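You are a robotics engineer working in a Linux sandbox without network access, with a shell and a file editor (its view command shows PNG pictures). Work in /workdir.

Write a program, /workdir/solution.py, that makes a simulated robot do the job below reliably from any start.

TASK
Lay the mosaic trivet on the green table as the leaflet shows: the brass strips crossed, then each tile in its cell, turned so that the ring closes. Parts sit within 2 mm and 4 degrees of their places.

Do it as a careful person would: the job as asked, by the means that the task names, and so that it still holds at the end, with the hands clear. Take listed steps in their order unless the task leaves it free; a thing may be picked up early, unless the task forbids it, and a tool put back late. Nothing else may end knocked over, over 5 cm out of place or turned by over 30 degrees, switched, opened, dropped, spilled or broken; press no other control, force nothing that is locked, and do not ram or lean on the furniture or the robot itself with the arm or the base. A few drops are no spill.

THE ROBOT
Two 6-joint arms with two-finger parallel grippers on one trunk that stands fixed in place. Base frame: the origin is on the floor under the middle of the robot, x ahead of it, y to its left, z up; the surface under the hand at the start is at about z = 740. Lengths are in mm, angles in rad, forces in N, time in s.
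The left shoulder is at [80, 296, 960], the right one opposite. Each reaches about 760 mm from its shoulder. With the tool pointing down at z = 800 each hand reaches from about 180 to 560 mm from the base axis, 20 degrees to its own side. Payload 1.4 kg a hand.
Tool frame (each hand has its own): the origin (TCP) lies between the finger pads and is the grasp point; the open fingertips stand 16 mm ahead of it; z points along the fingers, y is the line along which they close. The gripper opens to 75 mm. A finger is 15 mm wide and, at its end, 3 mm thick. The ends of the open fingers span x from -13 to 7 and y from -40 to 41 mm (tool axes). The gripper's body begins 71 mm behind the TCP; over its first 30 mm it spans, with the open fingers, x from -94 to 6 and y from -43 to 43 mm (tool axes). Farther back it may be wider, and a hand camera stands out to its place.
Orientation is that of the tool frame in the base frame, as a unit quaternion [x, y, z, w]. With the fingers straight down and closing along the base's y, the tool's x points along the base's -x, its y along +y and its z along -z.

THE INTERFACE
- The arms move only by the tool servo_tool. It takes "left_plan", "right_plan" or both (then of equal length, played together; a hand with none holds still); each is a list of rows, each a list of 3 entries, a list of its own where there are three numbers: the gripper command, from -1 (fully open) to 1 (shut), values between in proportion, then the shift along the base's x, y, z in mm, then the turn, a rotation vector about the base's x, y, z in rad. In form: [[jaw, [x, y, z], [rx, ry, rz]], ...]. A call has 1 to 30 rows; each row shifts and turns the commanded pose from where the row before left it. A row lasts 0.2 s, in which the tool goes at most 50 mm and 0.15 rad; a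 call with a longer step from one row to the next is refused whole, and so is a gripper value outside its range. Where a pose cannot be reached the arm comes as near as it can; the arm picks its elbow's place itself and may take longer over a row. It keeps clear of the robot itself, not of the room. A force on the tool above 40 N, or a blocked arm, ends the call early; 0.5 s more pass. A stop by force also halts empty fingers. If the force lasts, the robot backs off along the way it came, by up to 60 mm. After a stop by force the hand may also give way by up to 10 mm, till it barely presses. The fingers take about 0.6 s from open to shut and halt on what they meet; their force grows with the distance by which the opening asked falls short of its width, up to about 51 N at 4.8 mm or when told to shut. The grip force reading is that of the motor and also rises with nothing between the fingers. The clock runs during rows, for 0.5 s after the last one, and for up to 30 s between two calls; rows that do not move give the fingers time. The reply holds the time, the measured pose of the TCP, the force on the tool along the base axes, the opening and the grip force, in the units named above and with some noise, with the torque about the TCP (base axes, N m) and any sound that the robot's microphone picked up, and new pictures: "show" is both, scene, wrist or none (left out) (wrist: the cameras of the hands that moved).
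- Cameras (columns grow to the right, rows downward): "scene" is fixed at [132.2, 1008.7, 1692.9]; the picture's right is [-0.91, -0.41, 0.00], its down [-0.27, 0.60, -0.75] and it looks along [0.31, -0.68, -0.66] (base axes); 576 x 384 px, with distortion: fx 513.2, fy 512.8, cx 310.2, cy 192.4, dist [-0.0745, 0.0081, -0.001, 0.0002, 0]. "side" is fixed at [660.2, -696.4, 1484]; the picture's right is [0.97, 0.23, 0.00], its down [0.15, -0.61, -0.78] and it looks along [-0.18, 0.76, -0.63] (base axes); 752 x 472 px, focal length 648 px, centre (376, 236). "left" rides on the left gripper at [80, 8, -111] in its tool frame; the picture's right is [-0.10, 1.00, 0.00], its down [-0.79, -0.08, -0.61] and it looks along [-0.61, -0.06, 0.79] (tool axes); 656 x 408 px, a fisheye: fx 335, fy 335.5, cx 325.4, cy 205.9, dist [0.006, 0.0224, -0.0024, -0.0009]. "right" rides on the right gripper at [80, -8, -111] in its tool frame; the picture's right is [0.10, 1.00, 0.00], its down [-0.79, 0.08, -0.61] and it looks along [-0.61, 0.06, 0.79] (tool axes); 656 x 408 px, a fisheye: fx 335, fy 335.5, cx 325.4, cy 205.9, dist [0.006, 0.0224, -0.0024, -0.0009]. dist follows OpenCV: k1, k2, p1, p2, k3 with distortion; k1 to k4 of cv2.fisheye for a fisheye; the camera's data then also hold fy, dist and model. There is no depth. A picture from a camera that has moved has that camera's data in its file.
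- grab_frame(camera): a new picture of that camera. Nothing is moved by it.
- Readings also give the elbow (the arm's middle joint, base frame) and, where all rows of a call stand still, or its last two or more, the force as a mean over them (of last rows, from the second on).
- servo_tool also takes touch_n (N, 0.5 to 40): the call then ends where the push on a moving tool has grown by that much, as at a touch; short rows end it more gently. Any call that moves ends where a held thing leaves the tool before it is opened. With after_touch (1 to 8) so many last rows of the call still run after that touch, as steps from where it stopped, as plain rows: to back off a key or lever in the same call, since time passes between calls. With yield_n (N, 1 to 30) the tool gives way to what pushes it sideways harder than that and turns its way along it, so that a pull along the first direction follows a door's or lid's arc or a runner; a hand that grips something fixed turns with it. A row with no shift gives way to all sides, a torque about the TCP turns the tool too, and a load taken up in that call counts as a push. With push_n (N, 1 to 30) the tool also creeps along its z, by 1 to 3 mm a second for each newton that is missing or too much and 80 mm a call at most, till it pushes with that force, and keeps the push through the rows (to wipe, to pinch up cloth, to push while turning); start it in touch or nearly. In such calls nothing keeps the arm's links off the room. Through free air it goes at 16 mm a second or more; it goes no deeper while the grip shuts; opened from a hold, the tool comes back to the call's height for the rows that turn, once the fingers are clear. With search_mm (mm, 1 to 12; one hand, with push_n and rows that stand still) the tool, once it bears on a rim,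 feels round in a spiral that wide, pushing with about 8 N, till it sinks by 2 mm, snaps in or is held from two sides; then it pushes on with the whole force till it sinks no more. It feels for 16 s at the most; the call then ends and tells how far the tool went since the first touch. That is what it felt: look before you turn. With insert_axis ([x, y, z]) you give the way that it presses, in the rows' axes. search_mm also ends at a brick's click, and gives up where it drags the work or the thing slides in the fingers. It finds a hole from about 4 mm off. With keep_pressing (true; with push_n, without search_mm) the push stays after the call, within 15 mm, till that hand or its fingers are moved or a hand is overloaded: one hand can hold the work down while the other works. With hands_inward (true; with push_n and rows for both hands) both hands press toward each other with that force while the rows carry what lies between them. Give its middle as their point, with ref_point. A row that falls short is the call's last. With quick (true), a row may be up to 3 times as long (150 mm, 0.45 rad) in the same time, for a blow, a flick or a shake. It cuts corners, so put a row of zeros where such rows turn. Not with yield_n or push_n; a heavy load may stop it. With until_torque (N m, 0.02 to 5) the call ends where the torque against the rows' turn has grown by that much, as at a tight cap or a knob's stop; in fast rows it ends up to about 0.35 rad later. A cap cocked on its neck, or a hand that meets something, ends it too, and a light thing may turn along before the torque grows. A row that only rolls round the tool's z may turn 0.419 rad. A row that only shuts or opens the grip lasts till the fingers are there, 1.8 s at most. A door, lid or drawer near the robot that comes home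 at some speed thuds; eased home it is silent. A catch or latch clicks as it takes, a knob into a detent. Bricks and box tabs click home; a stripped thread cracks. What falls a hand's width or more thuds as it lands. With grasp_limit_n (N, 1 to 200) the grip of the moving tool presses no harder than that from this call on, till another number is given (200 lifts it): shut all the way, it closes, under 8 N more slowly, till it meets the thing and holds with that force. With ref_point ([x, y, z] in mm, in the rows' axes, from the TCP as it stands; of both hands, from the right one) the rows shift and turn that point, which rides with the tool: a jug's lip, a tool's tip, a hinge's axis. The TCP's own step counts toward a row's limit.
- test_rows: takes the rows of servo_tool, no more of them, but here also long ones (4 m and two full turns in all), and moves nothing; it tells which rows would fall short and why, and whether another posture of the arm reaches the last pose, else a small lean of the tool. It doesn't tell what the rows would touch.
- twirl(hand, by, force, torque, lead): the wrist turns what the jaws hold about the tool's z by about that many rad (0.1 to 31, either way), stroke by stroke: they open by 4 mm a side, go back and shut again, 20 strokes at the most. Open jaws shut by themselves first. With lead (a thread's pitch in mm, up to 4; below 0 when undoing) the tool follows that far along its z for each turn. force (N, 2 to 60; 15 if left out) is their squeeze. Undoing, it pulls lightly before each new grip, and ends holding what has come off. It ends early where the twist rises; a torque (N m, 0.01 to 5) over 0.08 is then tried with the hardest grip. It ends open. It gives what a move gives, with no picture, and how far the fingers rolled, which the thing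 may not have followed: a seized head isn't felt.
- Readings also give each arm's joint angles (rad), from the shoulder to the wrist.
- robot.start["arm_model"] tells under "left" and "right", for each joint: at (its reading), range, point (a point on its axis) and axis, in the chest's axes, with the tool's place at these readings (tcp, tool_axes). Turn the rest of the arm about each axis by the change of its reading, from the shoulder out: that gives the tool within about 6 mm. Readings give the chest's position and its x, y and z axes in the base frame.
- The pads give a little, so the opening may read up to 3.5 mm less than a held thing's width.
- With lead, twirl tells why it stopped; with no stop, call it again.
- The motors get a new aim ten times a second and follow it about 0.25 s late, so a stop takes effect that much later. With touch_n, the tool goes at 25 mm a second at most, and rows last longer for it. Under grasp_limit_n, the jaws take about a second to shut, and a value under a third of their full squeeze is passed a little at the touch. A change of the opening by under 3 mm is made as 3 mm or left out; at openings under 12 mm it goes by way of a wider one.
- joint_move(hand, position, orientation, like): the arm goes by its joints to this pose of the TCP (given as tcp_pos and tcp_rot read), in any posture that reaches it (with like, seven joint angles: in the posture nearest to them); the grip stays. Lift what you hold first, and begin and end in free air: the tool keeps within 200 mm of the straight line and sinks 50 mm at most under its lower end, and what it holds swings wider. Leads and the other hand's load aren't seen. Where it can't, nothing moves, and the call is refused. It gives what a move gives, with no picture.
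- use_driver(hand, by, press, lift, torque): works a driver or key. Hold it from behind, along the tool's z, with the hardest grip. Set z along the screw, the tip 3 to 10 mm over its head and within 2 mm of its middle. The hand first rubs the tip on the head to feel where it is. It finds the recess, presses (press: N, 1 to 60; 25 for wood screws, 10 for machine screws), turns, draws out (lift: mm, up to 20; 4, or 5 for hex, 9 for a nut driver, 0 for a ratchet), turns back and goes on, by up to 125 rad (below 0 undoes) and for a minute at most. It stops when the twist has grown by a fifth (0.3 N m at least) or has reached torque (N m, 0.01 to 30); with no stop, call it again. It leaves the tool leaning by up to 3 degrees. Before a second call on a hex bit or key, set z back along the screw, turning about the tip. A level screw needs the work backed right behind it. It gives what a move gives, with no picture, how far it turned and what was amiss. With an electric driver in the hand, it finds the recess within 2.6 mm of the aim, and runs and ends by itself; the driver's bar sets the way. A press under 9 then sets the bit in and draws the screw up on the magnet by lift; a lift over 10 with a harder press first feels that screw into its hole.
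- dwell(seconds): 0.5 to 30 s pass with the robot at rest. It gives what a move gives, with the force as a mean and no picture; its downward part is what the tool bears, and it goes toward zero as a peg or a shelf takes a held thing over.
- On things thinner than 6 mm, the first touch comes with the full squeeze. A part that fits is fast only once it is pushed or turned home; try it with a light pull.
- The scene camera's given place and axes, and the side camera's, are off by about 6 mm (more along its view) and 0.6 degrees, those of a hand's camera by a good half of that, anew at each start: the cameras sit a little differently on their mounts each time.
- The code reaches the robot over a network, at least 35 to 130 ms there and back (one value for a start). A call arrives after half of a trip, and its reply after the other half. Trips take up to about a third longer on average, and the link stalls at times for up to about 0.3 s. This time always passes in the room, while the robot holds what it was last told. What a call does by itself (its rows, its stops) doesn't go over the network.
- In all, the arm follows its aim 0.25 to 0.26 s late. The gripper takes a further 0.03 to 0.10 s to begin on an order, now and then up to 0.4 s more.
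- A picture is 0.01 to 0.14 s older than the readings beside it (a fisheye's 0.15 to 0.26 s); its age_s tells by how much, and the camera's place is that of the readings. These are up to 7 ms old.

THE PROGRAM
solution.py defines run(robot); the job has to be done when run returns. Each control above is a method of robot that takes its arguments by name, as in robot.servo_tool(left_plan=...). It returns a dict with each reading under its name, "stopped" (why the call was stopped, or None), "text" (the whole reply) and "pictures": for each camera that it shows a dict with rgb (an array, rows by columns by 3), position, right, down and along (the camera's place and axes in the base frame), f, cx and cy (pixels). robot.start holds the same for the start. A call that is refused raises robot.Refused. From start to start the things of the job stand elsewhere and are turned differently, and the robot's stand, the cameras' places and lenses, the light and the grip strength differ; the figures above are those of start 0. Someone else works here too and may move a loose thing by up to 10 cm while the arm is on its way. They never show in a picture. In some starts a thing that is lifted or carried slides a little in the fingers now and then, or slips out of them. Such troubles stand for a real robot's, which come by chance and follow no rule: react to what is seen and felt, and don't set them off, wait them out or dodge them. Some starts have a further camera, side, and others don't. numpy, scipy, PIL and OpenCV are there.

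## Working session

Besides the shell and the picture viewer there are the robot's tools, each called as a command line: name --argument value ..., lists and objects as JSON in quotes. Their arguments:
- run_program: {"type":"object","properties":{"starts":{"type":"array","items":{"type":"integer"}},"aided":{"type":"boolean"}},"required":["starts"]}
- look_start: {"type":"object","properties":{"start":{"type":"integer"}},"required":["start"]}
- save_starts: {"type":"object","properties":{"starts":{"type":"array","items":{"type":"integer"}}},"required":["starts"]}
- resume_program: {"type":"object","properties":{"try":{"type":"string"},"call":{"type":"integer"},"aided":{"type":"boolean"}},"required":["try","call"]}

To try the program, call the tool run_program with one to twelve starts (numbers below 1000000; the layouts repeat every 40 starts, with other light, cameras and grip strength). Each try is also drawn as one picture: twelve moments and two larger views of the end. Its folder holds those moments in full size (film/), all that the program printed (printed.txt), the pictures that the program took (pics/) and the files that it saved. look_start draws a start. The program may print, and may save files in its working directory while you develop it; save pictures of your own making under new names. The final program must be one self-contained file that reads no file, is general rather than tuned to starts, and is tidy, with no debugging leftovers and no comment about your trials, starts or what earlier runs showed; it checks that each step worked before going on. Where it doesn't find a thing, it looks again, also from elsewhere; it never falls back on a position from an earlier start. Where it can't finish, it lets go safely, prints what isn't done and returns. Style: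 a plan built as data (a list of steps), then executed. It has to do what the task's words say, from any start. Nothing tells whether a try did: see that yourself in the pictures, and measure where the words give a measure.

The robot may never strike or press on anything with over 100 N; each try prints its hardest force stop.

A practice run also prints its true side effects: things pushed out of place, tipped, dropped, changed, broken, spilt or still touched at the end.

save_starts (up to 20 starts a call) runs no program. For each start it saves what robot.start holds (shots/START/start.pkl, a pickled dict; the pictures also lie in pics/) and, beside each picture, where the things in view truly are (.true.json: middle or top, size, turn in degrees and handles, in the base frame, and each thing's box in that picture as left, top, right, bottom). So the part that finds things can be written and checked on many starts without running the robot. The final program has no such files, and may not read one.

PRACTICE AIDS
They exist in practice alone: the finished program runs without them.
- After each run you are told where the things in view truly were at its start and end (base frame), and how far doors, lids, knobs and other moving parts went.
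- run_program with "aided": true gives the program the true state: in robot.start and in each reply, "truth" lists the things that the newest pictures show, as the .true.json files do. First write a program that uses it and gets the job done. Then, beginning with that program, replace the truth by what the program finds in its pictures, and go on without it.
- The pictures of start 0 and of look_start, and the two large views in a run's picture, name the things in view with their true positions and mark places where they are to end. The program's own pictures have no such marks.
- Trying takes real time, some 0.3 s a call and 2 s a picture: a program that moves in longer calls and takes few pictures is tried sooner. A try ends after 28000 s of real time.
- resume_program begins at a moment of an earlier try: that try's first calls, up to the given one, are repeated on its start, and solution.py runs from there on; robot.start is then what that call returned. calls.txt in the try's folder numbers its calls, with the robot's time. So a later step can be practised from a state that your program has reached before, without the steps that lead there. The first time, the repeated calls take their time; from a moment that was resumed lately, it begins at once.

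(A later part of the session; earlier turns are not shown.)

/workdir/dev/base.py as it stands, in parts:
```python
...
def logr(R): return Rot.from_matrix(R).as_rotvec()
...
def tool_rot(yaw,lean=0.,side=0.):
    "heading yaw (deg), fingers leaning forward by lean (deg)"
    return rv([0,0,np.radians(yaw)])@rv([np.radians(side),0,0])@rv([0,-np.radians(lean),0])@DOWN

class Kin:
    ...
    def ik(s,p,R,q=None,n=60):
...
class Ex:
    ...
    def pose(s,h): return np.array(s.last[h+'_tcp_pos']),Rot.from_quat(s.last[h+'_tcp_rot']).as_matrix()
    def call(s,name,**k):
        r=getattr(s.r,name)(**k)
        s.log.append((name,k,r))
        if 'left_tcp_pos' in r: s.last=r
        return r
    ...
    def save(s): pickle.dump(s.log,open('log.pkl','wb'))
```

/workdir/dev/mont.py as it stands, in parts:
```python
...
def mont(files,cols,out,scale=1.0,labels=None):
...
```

```bash
cd /workdir; cat dev/fit0.py dev/fit1.py; cat dev/ex5.py
```

```text
import sys;sys.path.insert(0,'/workdir/dev')
from base import *;from cam import *;from mont import *
from scipy.ndimage import map_coordinates,gaussian_filter1d
from scipy.optimize import least_squares
FING=np.zeros((408,656),np.uint8)
def fmask(width):
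    m=np.zeros((408,656),np.uint8)
    d=(75-width)*1.2
    cv2.fillPoly(m,[np.array([[245+d,135],[265+d,150],[265+d,300],[400-d,300],[395-d,150],[425-d,135],[570-d,290],[560,408],[90,408],[90+d,290]],np.int32)],1)
    m[300:]=1
    return m
def side_pts(k,t,r,z):
    c,s=[(1,0),(0,1),(-1,0),(0,-1)][k]
    return np.stack([c*r-s*t,s*r+c*t,z+0*t],-1)
def model(c,D):
    "c: camera centre in frame coords -> list of (side,t,kind)"
    out=[]
    t=np.array([x for x in np.arange(-74,75,3.) if abs(abs(x)-27)>5])
    for k,(cx,sx) in enumerate([(1,0),(0,1),(-1,0),(0,-1)]):
        r=c[0]*cx+c[1]*sx
        if r<78: out+=[(k,x,0) for x in t]
        elif r>82: out+=[(k,x,1) for x in t]
        if r<80: out+=[(k,x*1.1,2) for x in t if not(k==0 and abs(x)<25)]
    return np.array(out)
def pts(M,D,c,dt=0,dr=0):
    P=np.zeros((len(M),3))
    for k,(cx,sx) in enumerate([(1,0),(0,1),(-1,0),(0,-1)]):
        rc=c[0]*cx+c[1]*sx
        for kind in range(3):
            i=(M[:,0]==k)&(M[:,2]==kind)
            if kind==0: r,z=D[0],D[1]
            elif kind==1: r,z=(D[0],22-D[2]) if (rc-80)<(c[2]-22) else (D[0]+D[2],22)
            else: r,z=(89,22-D[3]) if (89-rc)<(c[2]-22) else (89-D[3],22)
            P[i]=side_pts(k,M[i,1]+dt,r+dr*(1 if kind==2 else -1),z)
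    return P
def measure(cam,c,R,M,D,L,mask):
    pr=lambda P:cam.local((P-c)@R)
    u=pr(pts(M,D,c));t=pr(pts(M,D,c,dt=1))-u;t/=np.linalg.norm(t,axis=1)[:,None]
    n=np.c_[-t[:,1],t[:,0]];n*=np.sign(((pr(pts(M,D,c,dr=1))-u)*n).sum(1))[:,None]
    ok=(u[:,0]>4)&(u[:,0]<651)&(u[:,1]>4)&(u[:,1]<403)
    ok[ok]=mask[u[ok,1].astype(int),u[ok,0].astype(int)]==0
    s=np.arange(-L-3,L+3.01,0.5)
    G=u[:,None,None]+s[None,:,None,None]*n[:,None,None]+np.arange(-2,2.1)[None,None,:,None]*t[:,None,None]
    im=cam.rgb.astype(float)
    if L>6: f0=im[...,0]-0.5*im[...,1]-0.5*im[...,2];f1=im[...,1]-0.5*im[...,0]
    else: f0=im[...,0];f1=im[...,1]
    pf=np.where((M[:,2]==2)[:,None],*[map_coordinates(f,[G[...,1],G[...,0]],order=1,mode='nearest').mean(2) for f in(f1,f0)])
    g=gaussian_filter1d(pf,1.5,axis=1,order=1)[:,5:-5];s=s[5:-5]
    j=np.clip(g.argmax(1),1,len(s)-2);i=np.arange(len(g))
    a,b,cc=g[i,j-1],g[i,j],g[i,j+1]
    off=s[j]+0.25*(a-cc)/np.minimum(a-2*b+cc,-1e-6)
    ok&=(b>(2 if L>6 else 6))&(b>=a)&(b>=cc)
    return (u+off[:,None]*n)[ok],n[ok],M[ok]
def fit(cam,c0,R0,D,mask,Ls=(40,25,12,5,3,3)):
    x=np.zeros(6)
    for L in Ls:
        c,R=c0+x[:3],rv(x[3:])@R0
        u,n,M=measure(cam,c,R,model(c,D),D,L,mask)
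        def res(x):
            c,R=c0+x[:3],rv(x[3:])@R0
            return np.r_[((cam.local((pts(M,D,c)-c)@R)-u)*n).sum(1),x[:3]/20*L/3,x[3:]/0.1*L/3]
        x=least_squares(res,x,loss='cauchy',f_scale=L/6,x_scale=[1,1,1,.01,.01,.01]).x
    return c0+x[:3],rv(x[3:])@R0,u,n,M,res(x)[:-6]
if __name__=='__main__':
    log=pickle.load(open('runs/005_start18/log.pkl','rb'))
    F=np.array([480,-40,740.]);D=np.array([80.5,12,1,0.7])
    obs=[];ims=[]
    for i,(nm,k,r) in enumerate(log[:20]):
        if i<2 or 'right' not in r['pictures']: continue
        cam=Cam(r['pictures']['right'])
        c,R,u,n,M,e=fit(cam,cam.c-F,cam.R,D,fmask(r['right_width']))
        print(i,len(u),np.median(abs(e)).round(2),(c+F-cam.c).round(1),np.degrees(logr(R@cam.R.T)).round(2))
        im=cam.rgb[...,::-1].copy()
        for p,ee in zip(u,e): cv2.circle(im,(int(p[0]+.5),int(p[1]+.5)),1,(255,0,0) if abs(ee)<.7 else (0,0,255),-1)
        ims.append(im);obs.append((i,cam,c,R,u,n,M))
    mont(ims,4,'view/a.png',scale=0.7)
    def res(x):
        o=[]
        for j,(i,cam,c0,R0,u,n,M) in enumerate(obs):
            y=x[5+6*j:11+6*j];c,R=c0+y[:3],rv(y[3:]/100)@R0
            o.append(((cam.local((pts(M,x[:4],c)-c)@R)-u)*n).sum(1)+x[4]);o.append(y/20)
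        return np.concatenate(o)
    s=least_squares(res,np.r_[D,0,np.zeros(6*len(obs))],loss='cauchy',f_scale=0.3)
    print(s.x[:5],np.median(abs(s.fun)),np.sqrt(np.diag(np.linalg.inv(s.jac.T@s.jac)))[:5]*0.2)
    out=[(i,c0+s.x[5+6*j:8+6*j],rv(s.x[8+6*j:11+6*j]/100)@R0) for j,(i,cam,c0,R0,u,n,M) in enumerate(obs)]
    pickle.dump(out,open('dev/poses005.pkl','wb'))
import sys;sys.path.insert(0,'/workdir/dev')
from fit0 import *
np.set_printoptions(suppress=True,linewidth=200,precision=2)
run,hand,F,N=sys.argv[1],sys.argv[2],np.array([float(sys.argv[3]),float(sys.argv[4]),740.]),int(sys.argv[5])
log=pickle.load(open(f'runs/{run}/log.pkl','rb'))
K=Kin(log[0][2],hand);D=np.array([80,12,0.9,0.9])
obs=[];qprev=None
def chain(q,dq):
    p,R=K.fk(q);p2,R2=K.fk(q+dq);dR=R2@R.T
    return p,R,p2,R2,dR
for i,(nm,k,r) in enumerate(log[:N]):
    if hand+'_joint angles' not in r: continue
    q=np.array(r[hand+'_joint angles'])[Kin.IDX]
    if i>0 and hand in r['pictures']: obs.append(dict(i=i,q=q,cam=Cam(r['pictures'][hand]),w=r[hand+'_width'],dq=q-qprev))
    qprev=q
def pose(o,g,d):
    dq=g[:6]/1000+d/1000
    p,R,p2,R2,dR=chain(o['q'],dq);cam=o['cam']
    c=p2+dR@(cam.c-p)+R2@g[6:9];Rc=dR@cam.R@rv(g[9:12]/1000)
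    Rf=rv([0,0,g[15]/1000])
    return Rf.T@(c-F-g[12:15]),Rf.T@Rc
g=np.zeros(16);d=np.zeros((len(obs),6))
SG=np.array([30,30,30,50,50,50,2.5,2.5,2.5,5,5,5,.5,.5,.3,3])
for L,sd in[(30,10),(15,10),(8,10),(4,10),(3,10)]:
    for j,o in enumerate(obs):
        c,R=pose(o,g,d[j]);o['m']=measure(o['cam'],c,R,model(c,D),D,L,fmask(o['w']))
    def one(o,g,dj):
        c,R=pose(o,g,dj);u,n,M=o['m']
        return (((o['cam'].local((pts(M,D,c)-c)@R)-u)*n).sum(1)-0.25)
    for it in range(4):
        H=np.diag(1/np.r_[SG,np.full(d.size,sd)]**2);b=-H@np.r_[g,d.ravel()]
        for j,o in enumerate(obs):
            e=one(o,g,d[j]);J=np.zeros((len(e),22))
            for a in range(16): gg=g.copy();gg[a]+=.01;J[:,a]=(one(o,gg,d[j])-e)/.01
            J[:,16:]=J[:,:6]
            w=1/(L/5)**2/(1+(e/(L/8))**2)
            ix=np.r_[:16,16+6*j:22+6*j];H[np.ix_(ix,ix)]+=J.T@(J*w[:,None]);b[ix]-=J.T@(w*e);o['e']=e
        s=np.linalg.solve(H,b);g+=s[:16];d+=s[16:].reshape(-1,6)
C=np.sqrt(np.diag(np.linalg.inv(H)))
print(g);print(C[:16])
for j,o in enumerate(obs):
    c,R=pose(o,g,d[j]);c0,R0=pose(o,g,0*d[j])
    print(o['i'],len(o['e']),np.median(abs(o['e'])).round(2),'d',d[j].round(0),'sgn',np.sign(o['dq']).astype(int),'q',o['q'],'dc',(c-c0).round(1))
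pickle.dump((g,d,[(o['i'],o['q']) for o in obs]),open('dev/fit1.pkl','wb'))
def run(robot):
    e=Ex(robot)
    try:
        e.move('left',[300,400,960],tool_rot(0,0))
        h='right'
        def rel(v,**k): return e.move(h,e.cmd[h][0]+v,**k)
        def touch():
            rel([0,0,-60],n=20,touch_n=3);e.cmd[h]=e.pose(h);return rel([0,0,0],show='wrist')
        # side views of the strip on the table
        e.move(h,[400,-60,860],tool_rot(0,20))
        e.move(h,[380,-50,810],tool_rot(-8,50))
        e.move(h,[365,-38,785],tool_rot(-8,50),show='wrist')
        e.move(h,[355,-90,780],tool_rot(-8,50),show='wrist')
        e.move(h,[350,0,780],tool_rot(-8,50),show='wrist')
        # fingertips on the cork at several leans
        for lean in(35,20,0):
            e.move(h,[450,-40,800],tool_rot(0,lean),jaw=0.2 if lean else -0.4,hold=2,show='wrist');touch();rel([0,0,40])
        for j in(1,0.6,0.2,-0.2,-0.6,-1):
            e.move(h,[470,-40,800],tool_rot(0,10),jaw=j,hold=3,show='wrist')
        # tile
        e.move(h,[440,100,820],tool_rot(29,35))
        e.move(h,[454,101,790],tool_rot(29,35),show='wrist');touch()
        rel([0,0,12],hold=1,show='wrist')
        rel([0,0,0],jaw=1,hold=3,show='wrist')
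        rel([0,0,40],show='wrist')
        e.move(h,[480,-40,800],tool_rot(0,35),show='wrist')
        e.move(h,[480,-40,850],tool_rot(0,5),show='both')
        e.move(h,[454,101,790],tool_rot(29,35));touch()
        rel([0,0,0],jaw=-1,hold=3,show='wrist');rel([0,0,60])
        # strip
        e.move(h,[475,-160,810],tool_rot(-8,20),jaw=0.2)
        e.move(h,[475,-157,785],tool_rot(-8,20),show='wrist');touch()
        rel([0,0,9],hold=1,show='wrist')
        rel([0,0,0],jaw=1,hold=3,show='wrist')
        rel([0,0,50],show='wrist')
        e.move(h,[465,-67,800],tool_rot(0,20),show='wrist')
        e.move(h,[507,-55,800],tool_rot(90,20),show='both')
    finally: e.save()
```

```bash
cd /workdir; python3 -c "
import sys;sys.path.insert(0,'dev')
from mont import *
mont(['start0/pics/000_side.png','start0/pics/000_scene.png','start0/pics/000_left.png','start0/pics/000_right.png'],2,'view/a.png')
"; ls runs/008_start18/pics | head -80; cat runs/008_start18/printed.txt | head -60
```

```text
000_left.json
000_left.png
000_right.json
000_right.png
000_scene.json
000_scene.png
000_side.json
000_side.png
005_right.json
005_right.png
006_right.json
006_right.png
007_right.json
007_right.png
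008_right.json
008_right.png
011_right.json
011_right.png
013_right.json
013_right.png
016_right.json
016_right.png
018_right.json
018_right.png
021_right.json
021_right.png
023_right.json
023_right.png
024_right.json
024_right.png
025_right.json
025_right.png
027_right.json
027_right.png
028_right.json
028_right.png
029_right.json
029_right.png
032_right.json
032_right.png
034_right.json
034_right.png
035_right.json
035_right.png
037_right.json
037_right.png
038_right.json
038_right.png
039_right.json
039_right.png
040_right.json
040_right.png
040_scene.json
040_scene.png
043_right.json
043_right.png
045_right.json
045_right.png
048_right.json
048_right.png
051_right.json
051_right.png
052_right.json
052_right.png
054_right.json
054_right.png
055_right.json
055_right.png
056_right.json
056_right.png
057_right.json
057_right.png
057_scene.json
057_scene.png
1 left t 2.0 cmd [300. 400. 960.] err [-4.9 -0.5  0.2] [0.23 0.69 0.23] F [-1.0, 0.4, 0.1] w 75.1 0.0 None
2 right t 3.4 cmd [400. -60. 860.] err [ 0.6 -0.4  4.5] [ 0.45 -0.15  0.08] F [-1.4, 0.5, 0.4] w 75.1 0.1 None
3 right t 5.0 cmd [380. -50. 810.] err [2.8 2.1 5.6] [ 0.6   0.01 -0.07] F [0.1, 0.3, 0.5] w 75.1 0.0 None
4 right t 5.8 cmd [365. -38. 785.] err [1.  1.  3.7] [0.43 0.44 0.09] F [0.1, -0.1, 0.5] w 75.1 0.0 None
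5 right t 6.8 cmd [355. -90. 780.] err [ 0.   0.8 -1.6] [-0.32  0.08 -0.25] F [0.7, 0.8, -0.8] w 75.1 0.1 None
6 right t 8.0 cmd [350.   0. 780.] err [ 0.6 -0.8  2.2] [0.32 0.19 0.3 ] F [0.3, -1.0, -0.4] w 75.1 0.1 None
7 right t 9.7 cmd [450. -40. 800.] err [ 2.  -0.3  5.9] [ 0.54 -0.75 -0.19] F [-1.4, -1.6, 0.9] w 30.6 0.1 None
8 right t 13.1 cmd [450. -40. 740.] err [ 4.1  1.4 33.4] [ 0.58 -0.89 -0.3 ] F [0.0, -0.5, -0.2] w 30.6 0.1 stopped in row 14 (right hand): the force on the tool changed by as much as was asked; the commanded pose now lies on the row's line, as far along as the tool got
9 right t 13.9 cmd [454.1 -38.6 773.4] err [0. 0. 0.] [0. 0. 0.] F [0.1, -0.2, -0.5] w 30.6 0.0 None
10 right t 14.7 cmd [454.1 -38.6 813.4] err [-3.3 -3.6 -8.9] [-0.72  0.87  0.01] F [0.1, 0.2, -1.0] w 30.6 0.1 None
11 right t 16.3 cmd [450. -40. 800.] err [-2.6 -0.7  1.5] [-0.04 -0.62  0.23] F [-0.6, -1.2, 0.7] w 30.6 0.1 None
12 right t 19.7 cmd [450. -40. 740.] err [ 2.   2.1 32.4] [ 0.07 -0.73  0.25] F [0.0, -0.5, 0.4] w 30.3 0.1 stopped in row 14 (right hand): the force on the tool changed by as much as was asked; the commanded pose now lies on the row's line, as far along as the tool got
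13 right t 20.5 cmd [452.  -37.9 772.4] err [ 0.   0.  -0.1] [0. 0. 0.] F [0.2, -0.3, 0.3] w 30.3 0.0 None
14 right t 21.4 cmd [452.  -37.9 812.4] err [ -4.5  -3.4 -10.1] [-0.59  1.03  0.01] F [-2.0, -0.4, 0.7] w 30.6 0.1 None
15 right t 23.0 cmd [450. -40. 800.] err [-1.5  1.2  2.6] [ 0.11 -0.57 -0.23] F [-2.8, -0.4, -0.9] w 52.4 0.1 None
16 right t 26.5 cmd [450. -40. 740.] err [ 1.7  2.3 29.5] [ 0.34 -1.03 -0.23] F [0.3, 0.5, 0.6] w 52.4 0.1 stopped in row 15 (right hand): the force on the tool changed by as much as was asked; the commanded pose now lies on the row's line, as far along as the tool got
17 right t 27.3 cmd [451.7 -37.7 769.5] err [0.  0.1 0. ] [0. 0. 0.] F [0.2, 0.5, 0.4] w 52.4 0.0 None
18 right t 28.1 cmd [451.7 -37.7 809.5] err [ -4.1  -2.1 -10.8] [-0.69  1.26 -0.  ] F [-1.4, -1.3, -1.5] w 52.4 0.0 None
19 right t 29.7 cmd [470. -40. 800.] err [-0.9 -1.3 -7.5] [-0.19  0.94 -0.48] F [1.6, 0.8, -0.6] w 0.0 37.7 None
20 right t 31.3 cmd [470. -40. 800.] err [-1.  -1.2 -7.4] [-0.08  0.82 -0.35] F [2.1, -0.2, -0.5] w 15.0 0.0 None
21 right t 32.9 cmd [470. -40. 800.] err [-2.  -1.8 -7.1] [-0.32  0.94 -0.26] F [1.0, 1.1, -0.1] w 29.9 0.0 None
22 right t 34.5 cmd [470. -40. 800.] err [-1.  -1.6 -7.5] [-0.21  0.71 -0.25] F [1.2, 0.0, -0.5] w 44.9 0.1 None
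23 right t 36.2 cmd [470. -40. 800.] err [-1.6 -2.2 -7.3] [-0.32  0.94 -0.26] F [0.4, 0.0, -1.1] w 59.8 0.0 None
24 right t 37.8 cmd [470. -40. 800.] err [-1.6 -2.  -7.2] [-0.44  0.82 -0.27] F [0.6, 0.1, -0.3] w 75.1 0.0 None
25 right t 39.6 cmd [440. 100. 820.] err [ 0.9 -3.1 -7.9] [-0.48  0.92 -0.54] F [0.5, 0.8, 0.0] w 75.1 0.1 None
26 right t 40.4 cmd [454. 101. 790.] err [-1.9  0.2  3. ] [-0.01  0.15 -0.21] F [-1.9, -2.3, 1.0] w 75.1 0.0 None
27 right t 43.8 cmd [454. 101. 730.] err [ 1.6  4.  34.4] [ 0.66 -0.43 -0.28] F [-0.8, 0.5, -0.2] w 75.1 0.1 stopped in row 14 (right hand): the force on the tool changed by as much as was asked; the commanded pose now lies on the row's line, as far along as the tool got
28 right t 44.6 cmd [455.6 105.  764.4] err [0. 0. 0.] [0. 0. 0.] F [-0.3, 0.5, 0.7] w 75.1 0.1 None
29 right t 45.6 cmd [455.6 105.  776.4] err [ -1.7  -2.  -11.6] [-0.61  0.48 -0.04] F [0.0, -0.3, -0.3] w 75.1 0.0 None
30 right t 47.2 cmd [455.6 105.  776.4] err [ -2.3  -2.2 -11.4] [-0.67  0.58  0.08] F [0.8, 0.3, -0.1] w 49.3 53.1 None
31 right t 48.0 cmd [455.6 105.  816.4] err [ -4.1  -5.8 -15.6] [-1.41  1.28 -0.11] F [0.5, 0.7, -2.8] w 49.3 52.5 None
32 right t 49.4 cmd [480. -40. 800.] err [ -3.7  -1.1 -11. ] [-0.72  1.65  0.37] F [0.8, 1.1, -1.9] w 49.3 53.2 None
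33 right t 51.2 cmd [480. -40. 850.] err [0.4 1.  1.7] [ 0.   -0.84 -0.11] F [0.7, 0.7, 0.0] w 49.3 53.3 None
34 right t 53.0 cmd [454. 101. 790.] err [-1.3 -2.7 -8.2] [-0.55  1.24 -0.16] F [1.4, 1.9, -1.3] w 49.3 52.8 None
35 right t 56.0 cmd [454. 101. 730.] err [ 0.8  0.  34.6] [ 0.39  0.36 -0.07] F [0.2, 0.3, -0.2] w 49.3 53.2 stopped in row 12 (right hand): the force on the tool changed by as much as was asked; the commanded pose now lies on the row's line, as far along as the tool got
36 right t 56.8 cmd [454.8 101.  764.6] err [ 0.2 -0.2  0. ] [-0.12 -0.26 -0.19] F [-0.2, 0.1, -1.6] w 49.3 52.9 None
37 right t 58.4 cmd [454.8 101.  764.6] err [-0.6 -0.6 -0.2] [-0.35  0.06 -0.12] F [-0.6, -0.6, 0.5] w 75.1 0.0 None
38 right t 59.4 cmd [454.8 101.  824.6] err [ -2.   -2.5 -10.6] [-1.05  0.74 -0.03] F [0.6, -0.5, -0.9] w 75.1 0.1 None
39 right t 61.6 cmd [ 475. -160.  810.] err [ 0.3 -1.4 -5.3] [-1.08  0.57  0.46] F [1.5, 1.3, -0.2] w 29.9 0.0 None
40 right t 62.4 cmd [ 475. -157.  785.] err [ 4.9 -0.2  7.7] [-0.49 -0.99  0.47] F [-0.1, -0.7, 0.2] w 29.9 0.0 None
41 right t 65.6 cmd [ 475. -157.  725.] err [ 2.8 -1.  34.3] [-0.68 -0.5   0.44] F [-0.6, -0.8, 1.1] w 29.9 0.0 stopped in row 13 (right hand): the force on the tool changed by as much as was asked; the commanded pose now lies on the row's line, as far along as the tool got
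42 right t 66.4 cmd [ 477.8 -158.   759.3] err [ 0.   0.  -0.1] [0. 0. 0.] F [-0.3, -0.4, 0.3] w 29.9 0.1 None
43 right t 67.4 cmd [ 477.8 -158.   768.3] err [-1.2 -0.7 -8.2] [-0.1   0.23 -0.02] F [-0.5, -1.1, -0.7] w 29.9 0.0 None
44 right t 69.0 cmd [ 477.8 -158.   768.3] err [-1.5 -0.3 -8. ] [-0.2   0.35 -0.05] F [0.8, -0.4, 0.5] w 1.7 52.4 None
45 right t 70.0 cmd [ 477.8 -158.   818.3] err [-4.5 -1.3 -8.8] [-0.38  1.06 -0.09] F [-0.3, -0.1, -0.9] w 1.7 52.6 None
46 right t 71.3 cmd [465. -67. 800.] err [-1.7 -0.1  0.6] [ 0.07 -0.15  0.25] F [-2.3, -2.1, -0.7] w 1.7 52.5 None
47 right t 74.5 cmd [507. -55. 800.] err [-1.8  1.3  1.5] [-0.21 -0.54 -0.18] F [-1.9, 0.4, 0.5] w 1.7 52.7 None
```

View /workdir/view/a.png

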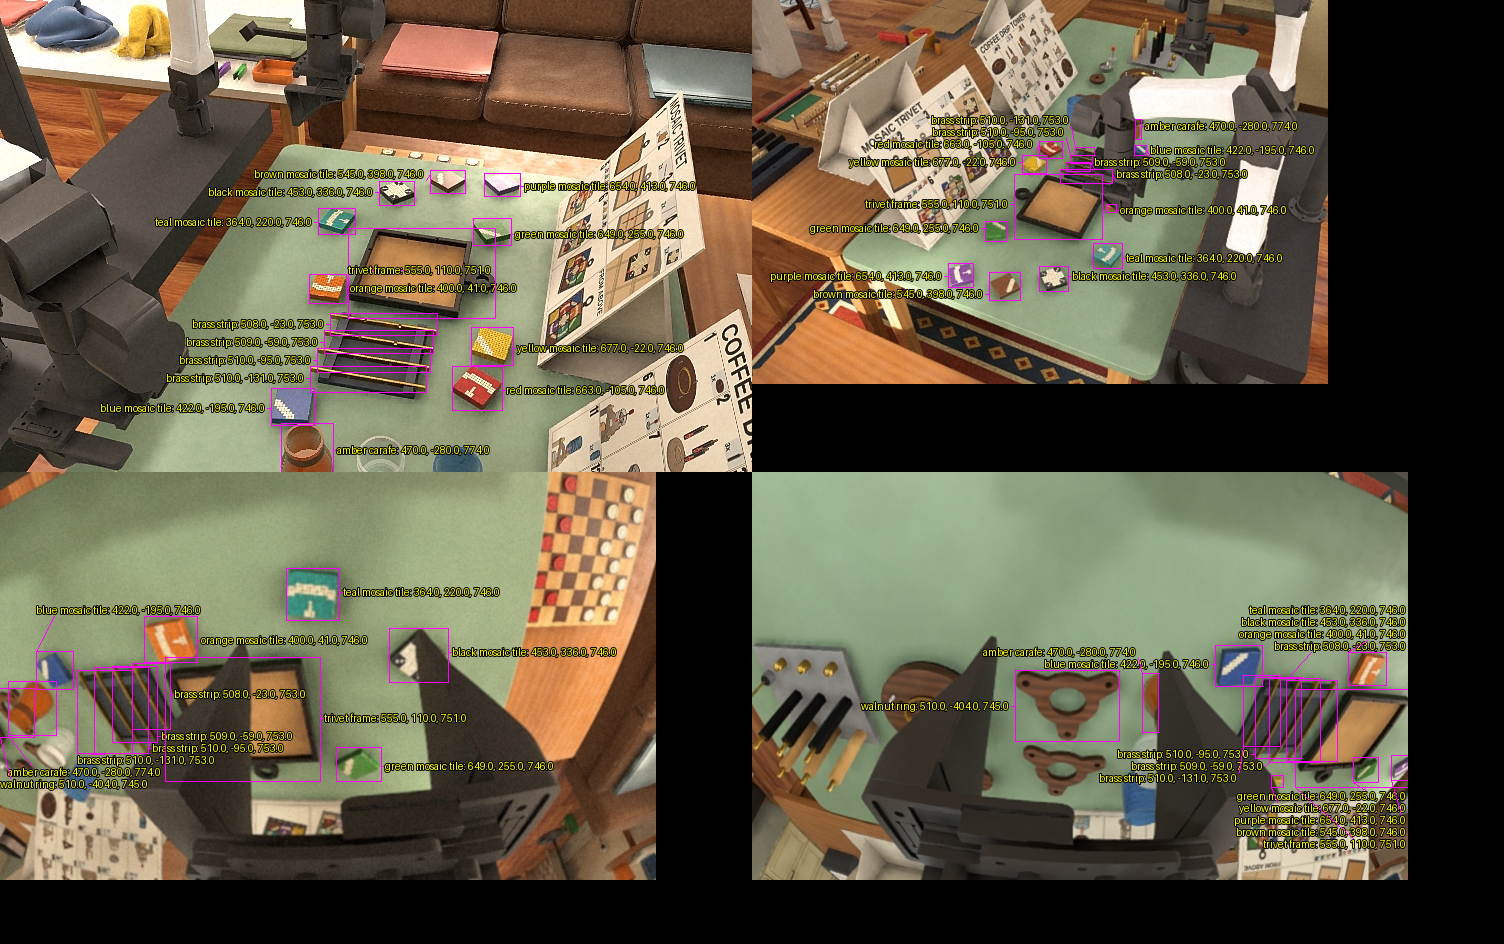

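```bash
cd /workdir; python3 -c "
import sys;sys.path.insert(0,'dev')
from mont import *
import pickle
log=pickle.load(open('runs/008_start18/log.pkl','rb'))
ids=[9,19,26,30,32,33,40,44,45,46,47,4]
mont([log[i][2]['pictures']['right']['rgb'][...,::-1] for i in ids],3,'view/a.png',labels=ids)
"
```

```text
(no output)
```

View /workdir/view/a.png

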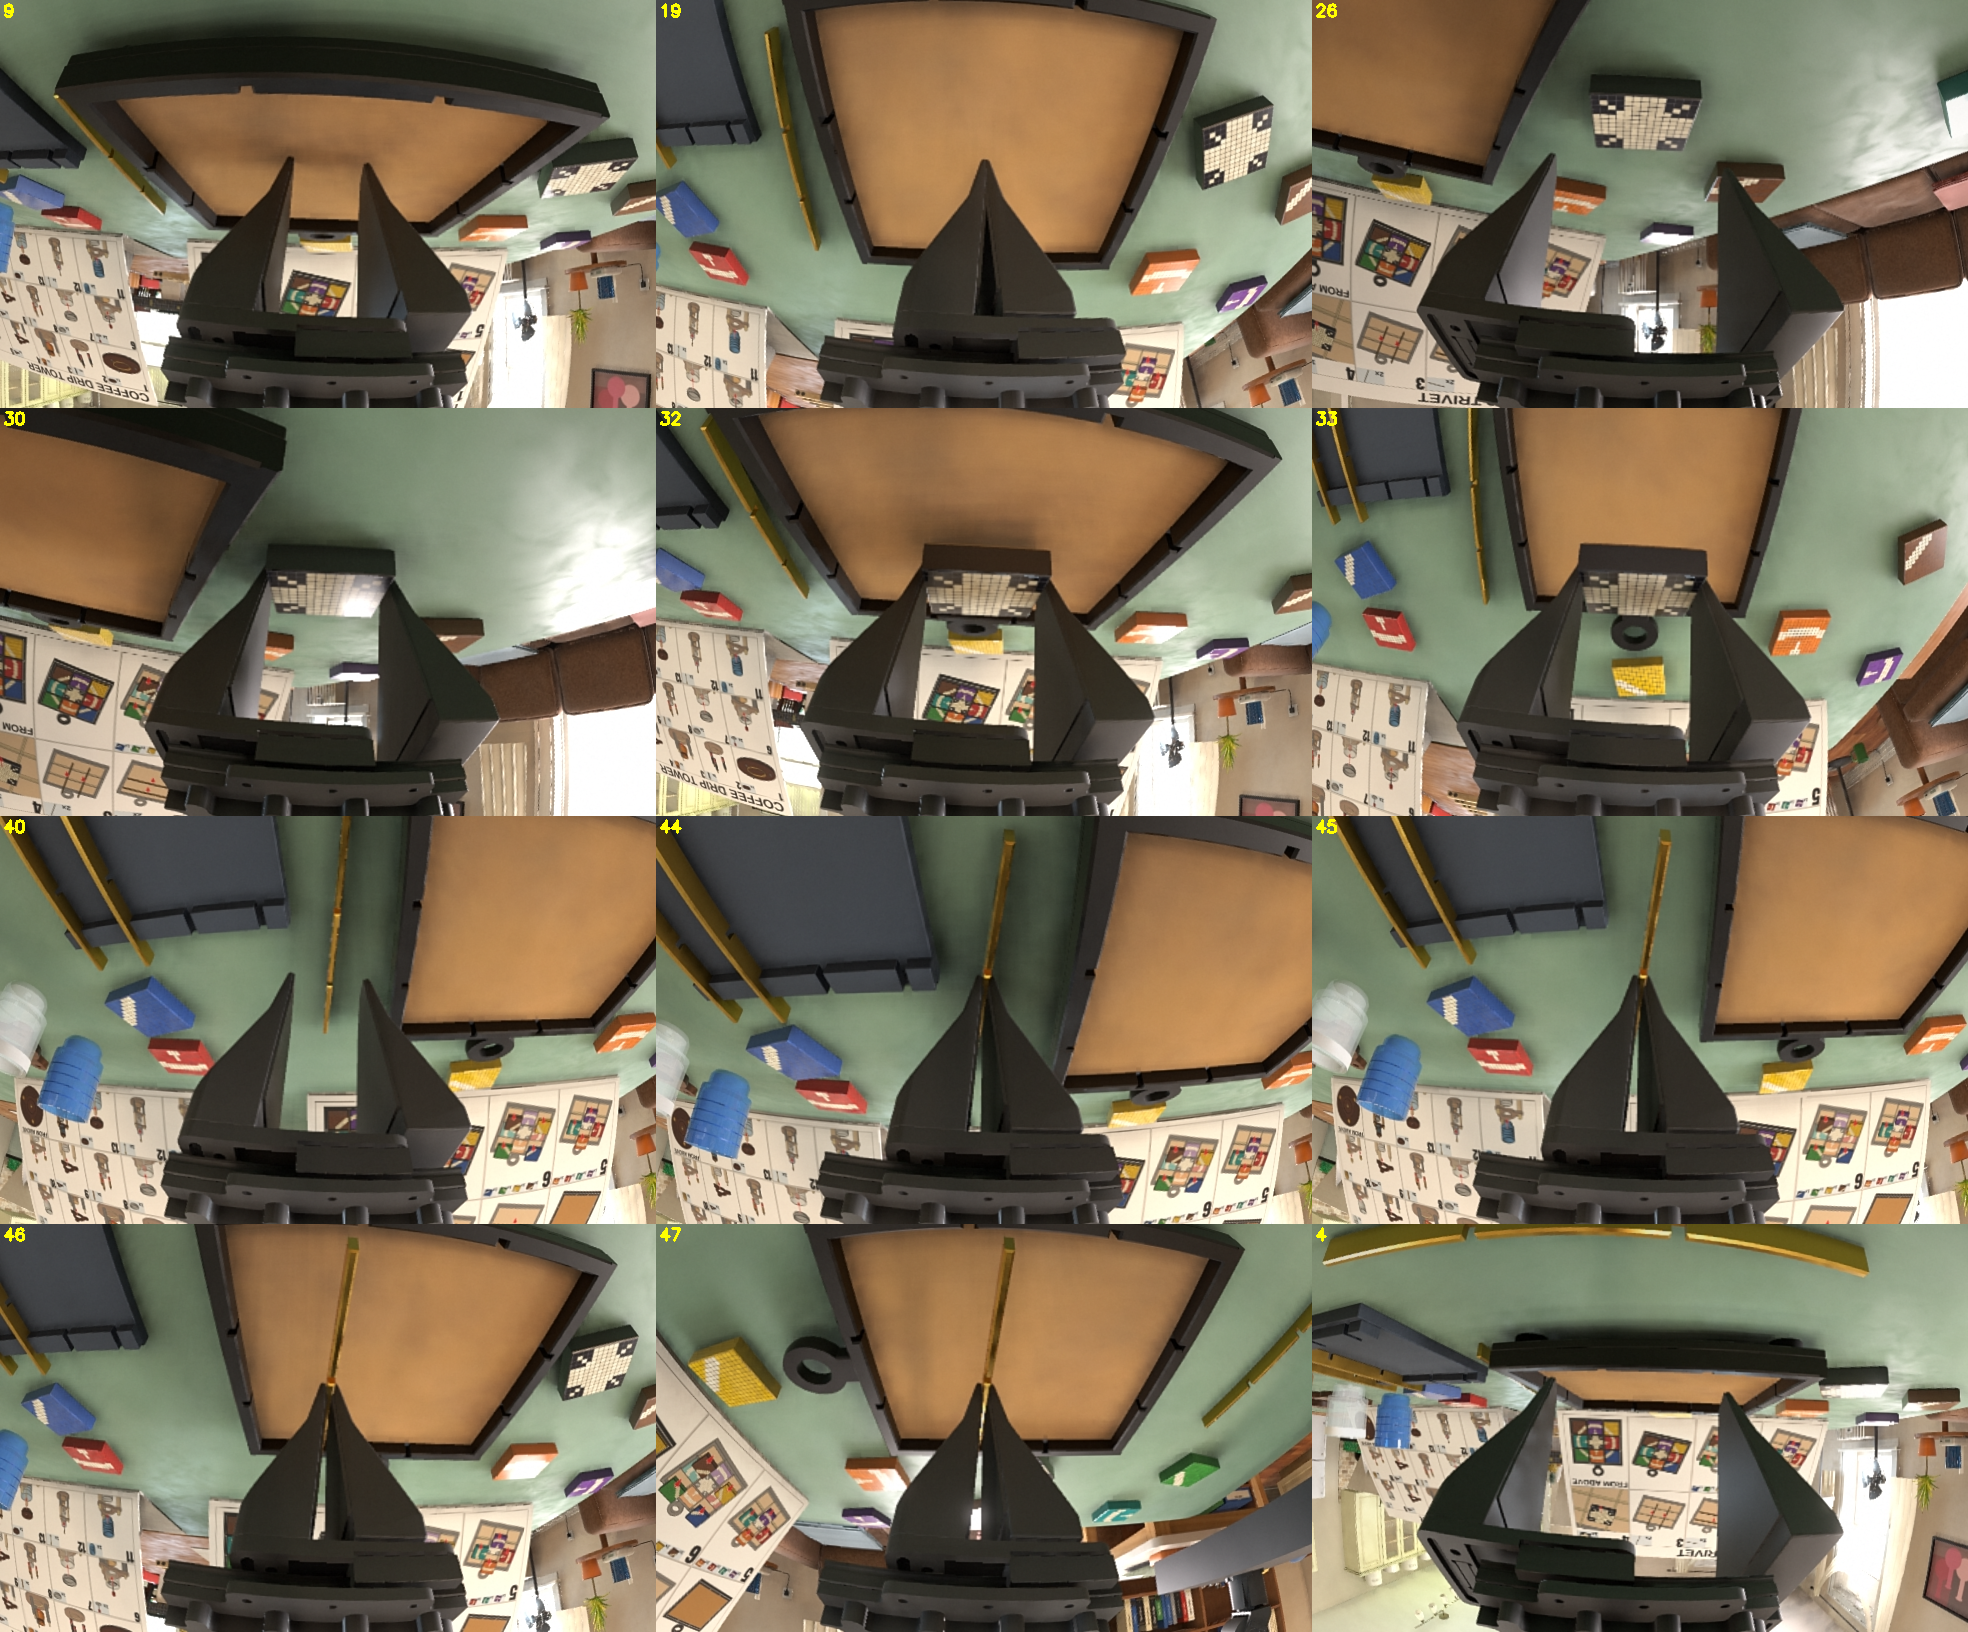

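```bash
cd /workdir; python3 -c "
import sys;sys.path.insert(0,'dev')
from mont import *
import pickle
log=pickle.load(open('runs/008_start18/log.pkl','rb'))
ids=[19,21,24]
g=lambda im:(255*(im/255.)**0.55).astype(np.uint8)
mont([g(log[i][2]['pictures']['right']['rgb'][140:340,100:560,::-1]) for i in ids],1,'view/a.png',labels=ids,scale=2.6)
"
```

```text
(no output)
```

View /workdir/view/a.png

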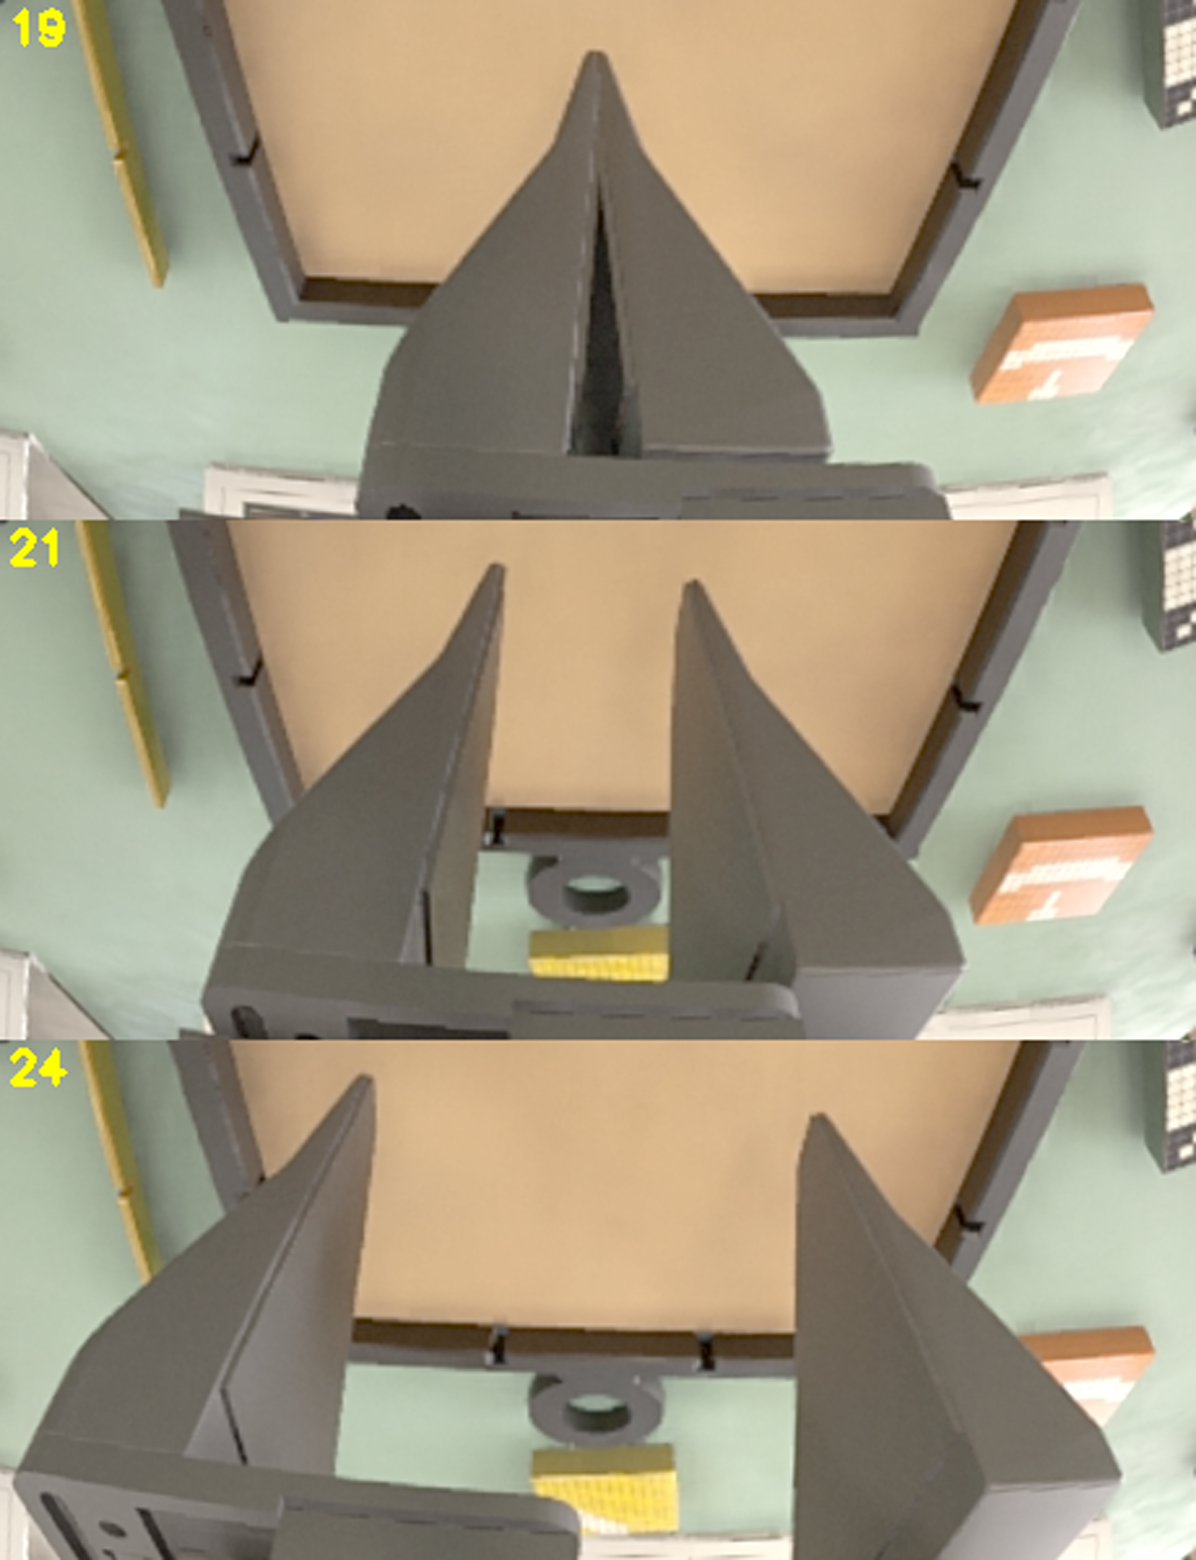

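```bash
cd /workdir; cat > dev/ex6.py <<'EOF'
def both(e,L,R,**k):
    P={'left':L,'right':R};n=1;D={}
    for h in P:
        p0,R0=e.cmd[h];p=np.array(P[h][:3],float);Rr=tool_rot(*P[h][3:])
        D[h]=(p-p0,logr(Rr@R0.T));e.cmd[h]=(p,Rr)
        n=max(n,int(np.ceil(np.linalg.norm(D[h][0])/35)),int(np.ceil(np.linalg.norm(D[h][1])/0.12)))
    rows={h+'_plan':[[-1,(D[h][0]/n).tolist(),(D[h][1]/n).tolist()]]*n+[[-1,[0,0,0],[0,0,0]]]*2 for h in P}
    r=e.call('servo_tool',show='wrist',**rows)
    err=max(np.linalg.norm(e.pose(h)[0]-e.cmd[h][0]) for h in P)
    if r['stopped'] or err>20: print(len(e.log),err,r['stopped'])
def run(robot):
    e=Ex(robot)
    try:
        both(e,(330,330,930,0,-22),(330,-70,930,0,-22))
        both(e,(470,350,920,0,-5),(470,-50,920,10,-5))
        both(e,(560,300,900,-10,20),(540,-90,900,20,20))
        both(e,(540,90,900,-20,20),(560,-300,900,10,20))
        both(e,(470,50,920,-10,-5),(470,-350,920,0,-5))
        both(e,(330,70,930,0,-22),(330,-330,930,0,-22))
    finally: e.save()
EOF
cat dev/base.py dev/ex6.py > solution.py
python3 - <<'EOF'
import sys;sys.path.insert(0,'/workdir/dev')
from base import *
st=pickle.load(open('/workdir/shots/0/start.pkl','rb'))
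K=Kin(st,'left')
for p in [(330,330,930,0,-22),(470,350,920,0,-5),(560,300,900,-10,20),(540,90,900,-20,20),(470,50,920,-10,-5),(330,70,930,0,-22)]:
    q,e=K.ik(np.array(p[:3],float),tool_rot(*p[3:]));print(p,q.round(2),round(e,1))
print(K.lim);print(st['arm_model']['left'])
EOF
```

```text
(330, 330, 930, 0, -22) [-0.08  0.54  1.48  1.51  1.6  -0.07] 0.0
(470, 350, 920, 0, -5) [-0.11  0.9   0.78  1.54  1.58 -0.11] 3.0
(560, 300, 900, -10, 20) [-0.01  0.79  1.04  0.97  1.51 -0.17] 0.0
(540, 90, 900, -20, 20) [0.41 0.93 0.78 1.08 1.59 0.06] 0.0
(470, 50, 920, -10, -5) [0.51 1.09 0.43 1.42 1.54 0.33] 85.1
(330, 70, 930, 0, -22) [0.55 0.81 1.02 1.54 1.37 0.52] 34.8
[[-2.58309  3.01942]
 [-1.53589  2.05949]
 [ 0.03491  3.05433]
 [-1.53589  1.53589]
 [ 0.03491  3.10669]
 [-2.05949  2.05949]]
{'at': [0.18134, 0.08465, 0.0, 1.80886, 1.24128, 1.56416, 0.17279], 'range': [[-2.58309, 3.01942], [-1.53589, 2.05949], [0.0, 0.0], [0.03491, 3.05433], [-1.53589, 1.53589], [0.03491, 3.10669], [-2.05949, 2.05949]], 'point': [[60.0, 300.0, -40.9], [79.7, 296.4, 0.0], [79.7, 296.4, 0.0], [101.6, 292.3, 263.1], [348.9, 247.0, 242.3], [388.2, 239.8, 168.6], [349.6, 246.7, 133.0]], 'axis': [[0.0, 0.0, -1.0], [0.1804, 0.9836, 0.0], [0.0, 0.0, 0.0], [0.1804, 0.9836, 0.0], [0.1804, 0.9836, 0.0], [0.9836, -0.1804, 0.0069], [-0.0056, 0.0077, 1.0]], 'slides': [False, False, False, False, False, False, False], 'tcp': [306.3, 246.0, 1.8], 'tool_axes': [[-0.9999, 0.0087, -0.0057], [0.0087, 0.9999, -0.0076], [0.0056, -0.0077, -1.0]]}
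```

```bash
cd /workdir; python3 - <<'EOF'
import sys;sys.path.insert(0,'/workdir/dev')
from base import *
st=pickle.load(open('/workdir/shots/0/start.pkl','rb'))
K=Kin(st,'left')
for p in [(290,330,930,0,-15),(270,330,910,0,-20),(440,350,920,0,0),(560,300,900,-10,20),(540,90,900,-20,22),(420,70,910,-10,2),(270,90,910,-20,-12),(260,90,900,-10,-15)]:
    R=tool_rot(*p[3:]);q,e=K.ik(np.array(p[:3],float),R);print(p,q.round(2),round(e,1),(p[:3]+R@[80,8,-111]).round())
EOF
```

```text
(290, 330, 930, 0, -15) [-0.09  0.28  1.79  1.34  1.6  -0.09] 0.0 [ 241.  338. 1058.]
(270, 330, 910, 0, -20) [-0.1   0.31  1.87  1.31  1.6  -0.09] 0.0 [ 233.  338. 1042.]
(440, 350, 920, 0, 0) [-0.12  0.63  1.23  1.28  1.57 -0.12] 0.0 [ 360.  358. 1031.]
(560, 300, 900, -10, 20) [-0.01  0.79  1.04  0.97  1.51 -0.17] 0.0 [450. 328. 977.]
(540, 90, 900, -20, 22) [0.41 0.88 0.89 0.99 1.6  0.06] 0.0 [434. 137. 973.]
(420, 70, 910, -10, 2) [0.54 0.79 0.99 1.32 1.58 0.36] 0.0 [ 339.   92. 1018.]
(270, 90, 910, -20, -12) [0.7  0.47 1.59 1.29 1.5  0.34] 0.0 [ 221.  116. 1035.]
(260, 90, 900, -10, -15) [0.67 0.47 1.64 1.26 1.45 0.48] 0.0 [ 214.  106. 1028.]
```

```bash
cd /workdir; python3 - <<'EOF'
s=open('dev/ex6.py').read()
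a=s.index("        both(e,(330,330");b=s.index("    finally")
s=s[:a]+"""        V=[(280,340,920,0,-17),(440,350,920,0,0),(560,300,900,-10,20),(540,90,900,-20,22),(420,70,910,-10,2),(270,90,910,-20,-12)]
        for i in range(6):
            r=V[5-i];both(e,V[i],(r[0],-r[1],r[2],-r[3],r[4]))
"""+s[b:]
open('dev/ex6.py','w').write(s)
EOF
cat dev/base.py dev/ex6.py > solution.py
```

```text
(no output)
```

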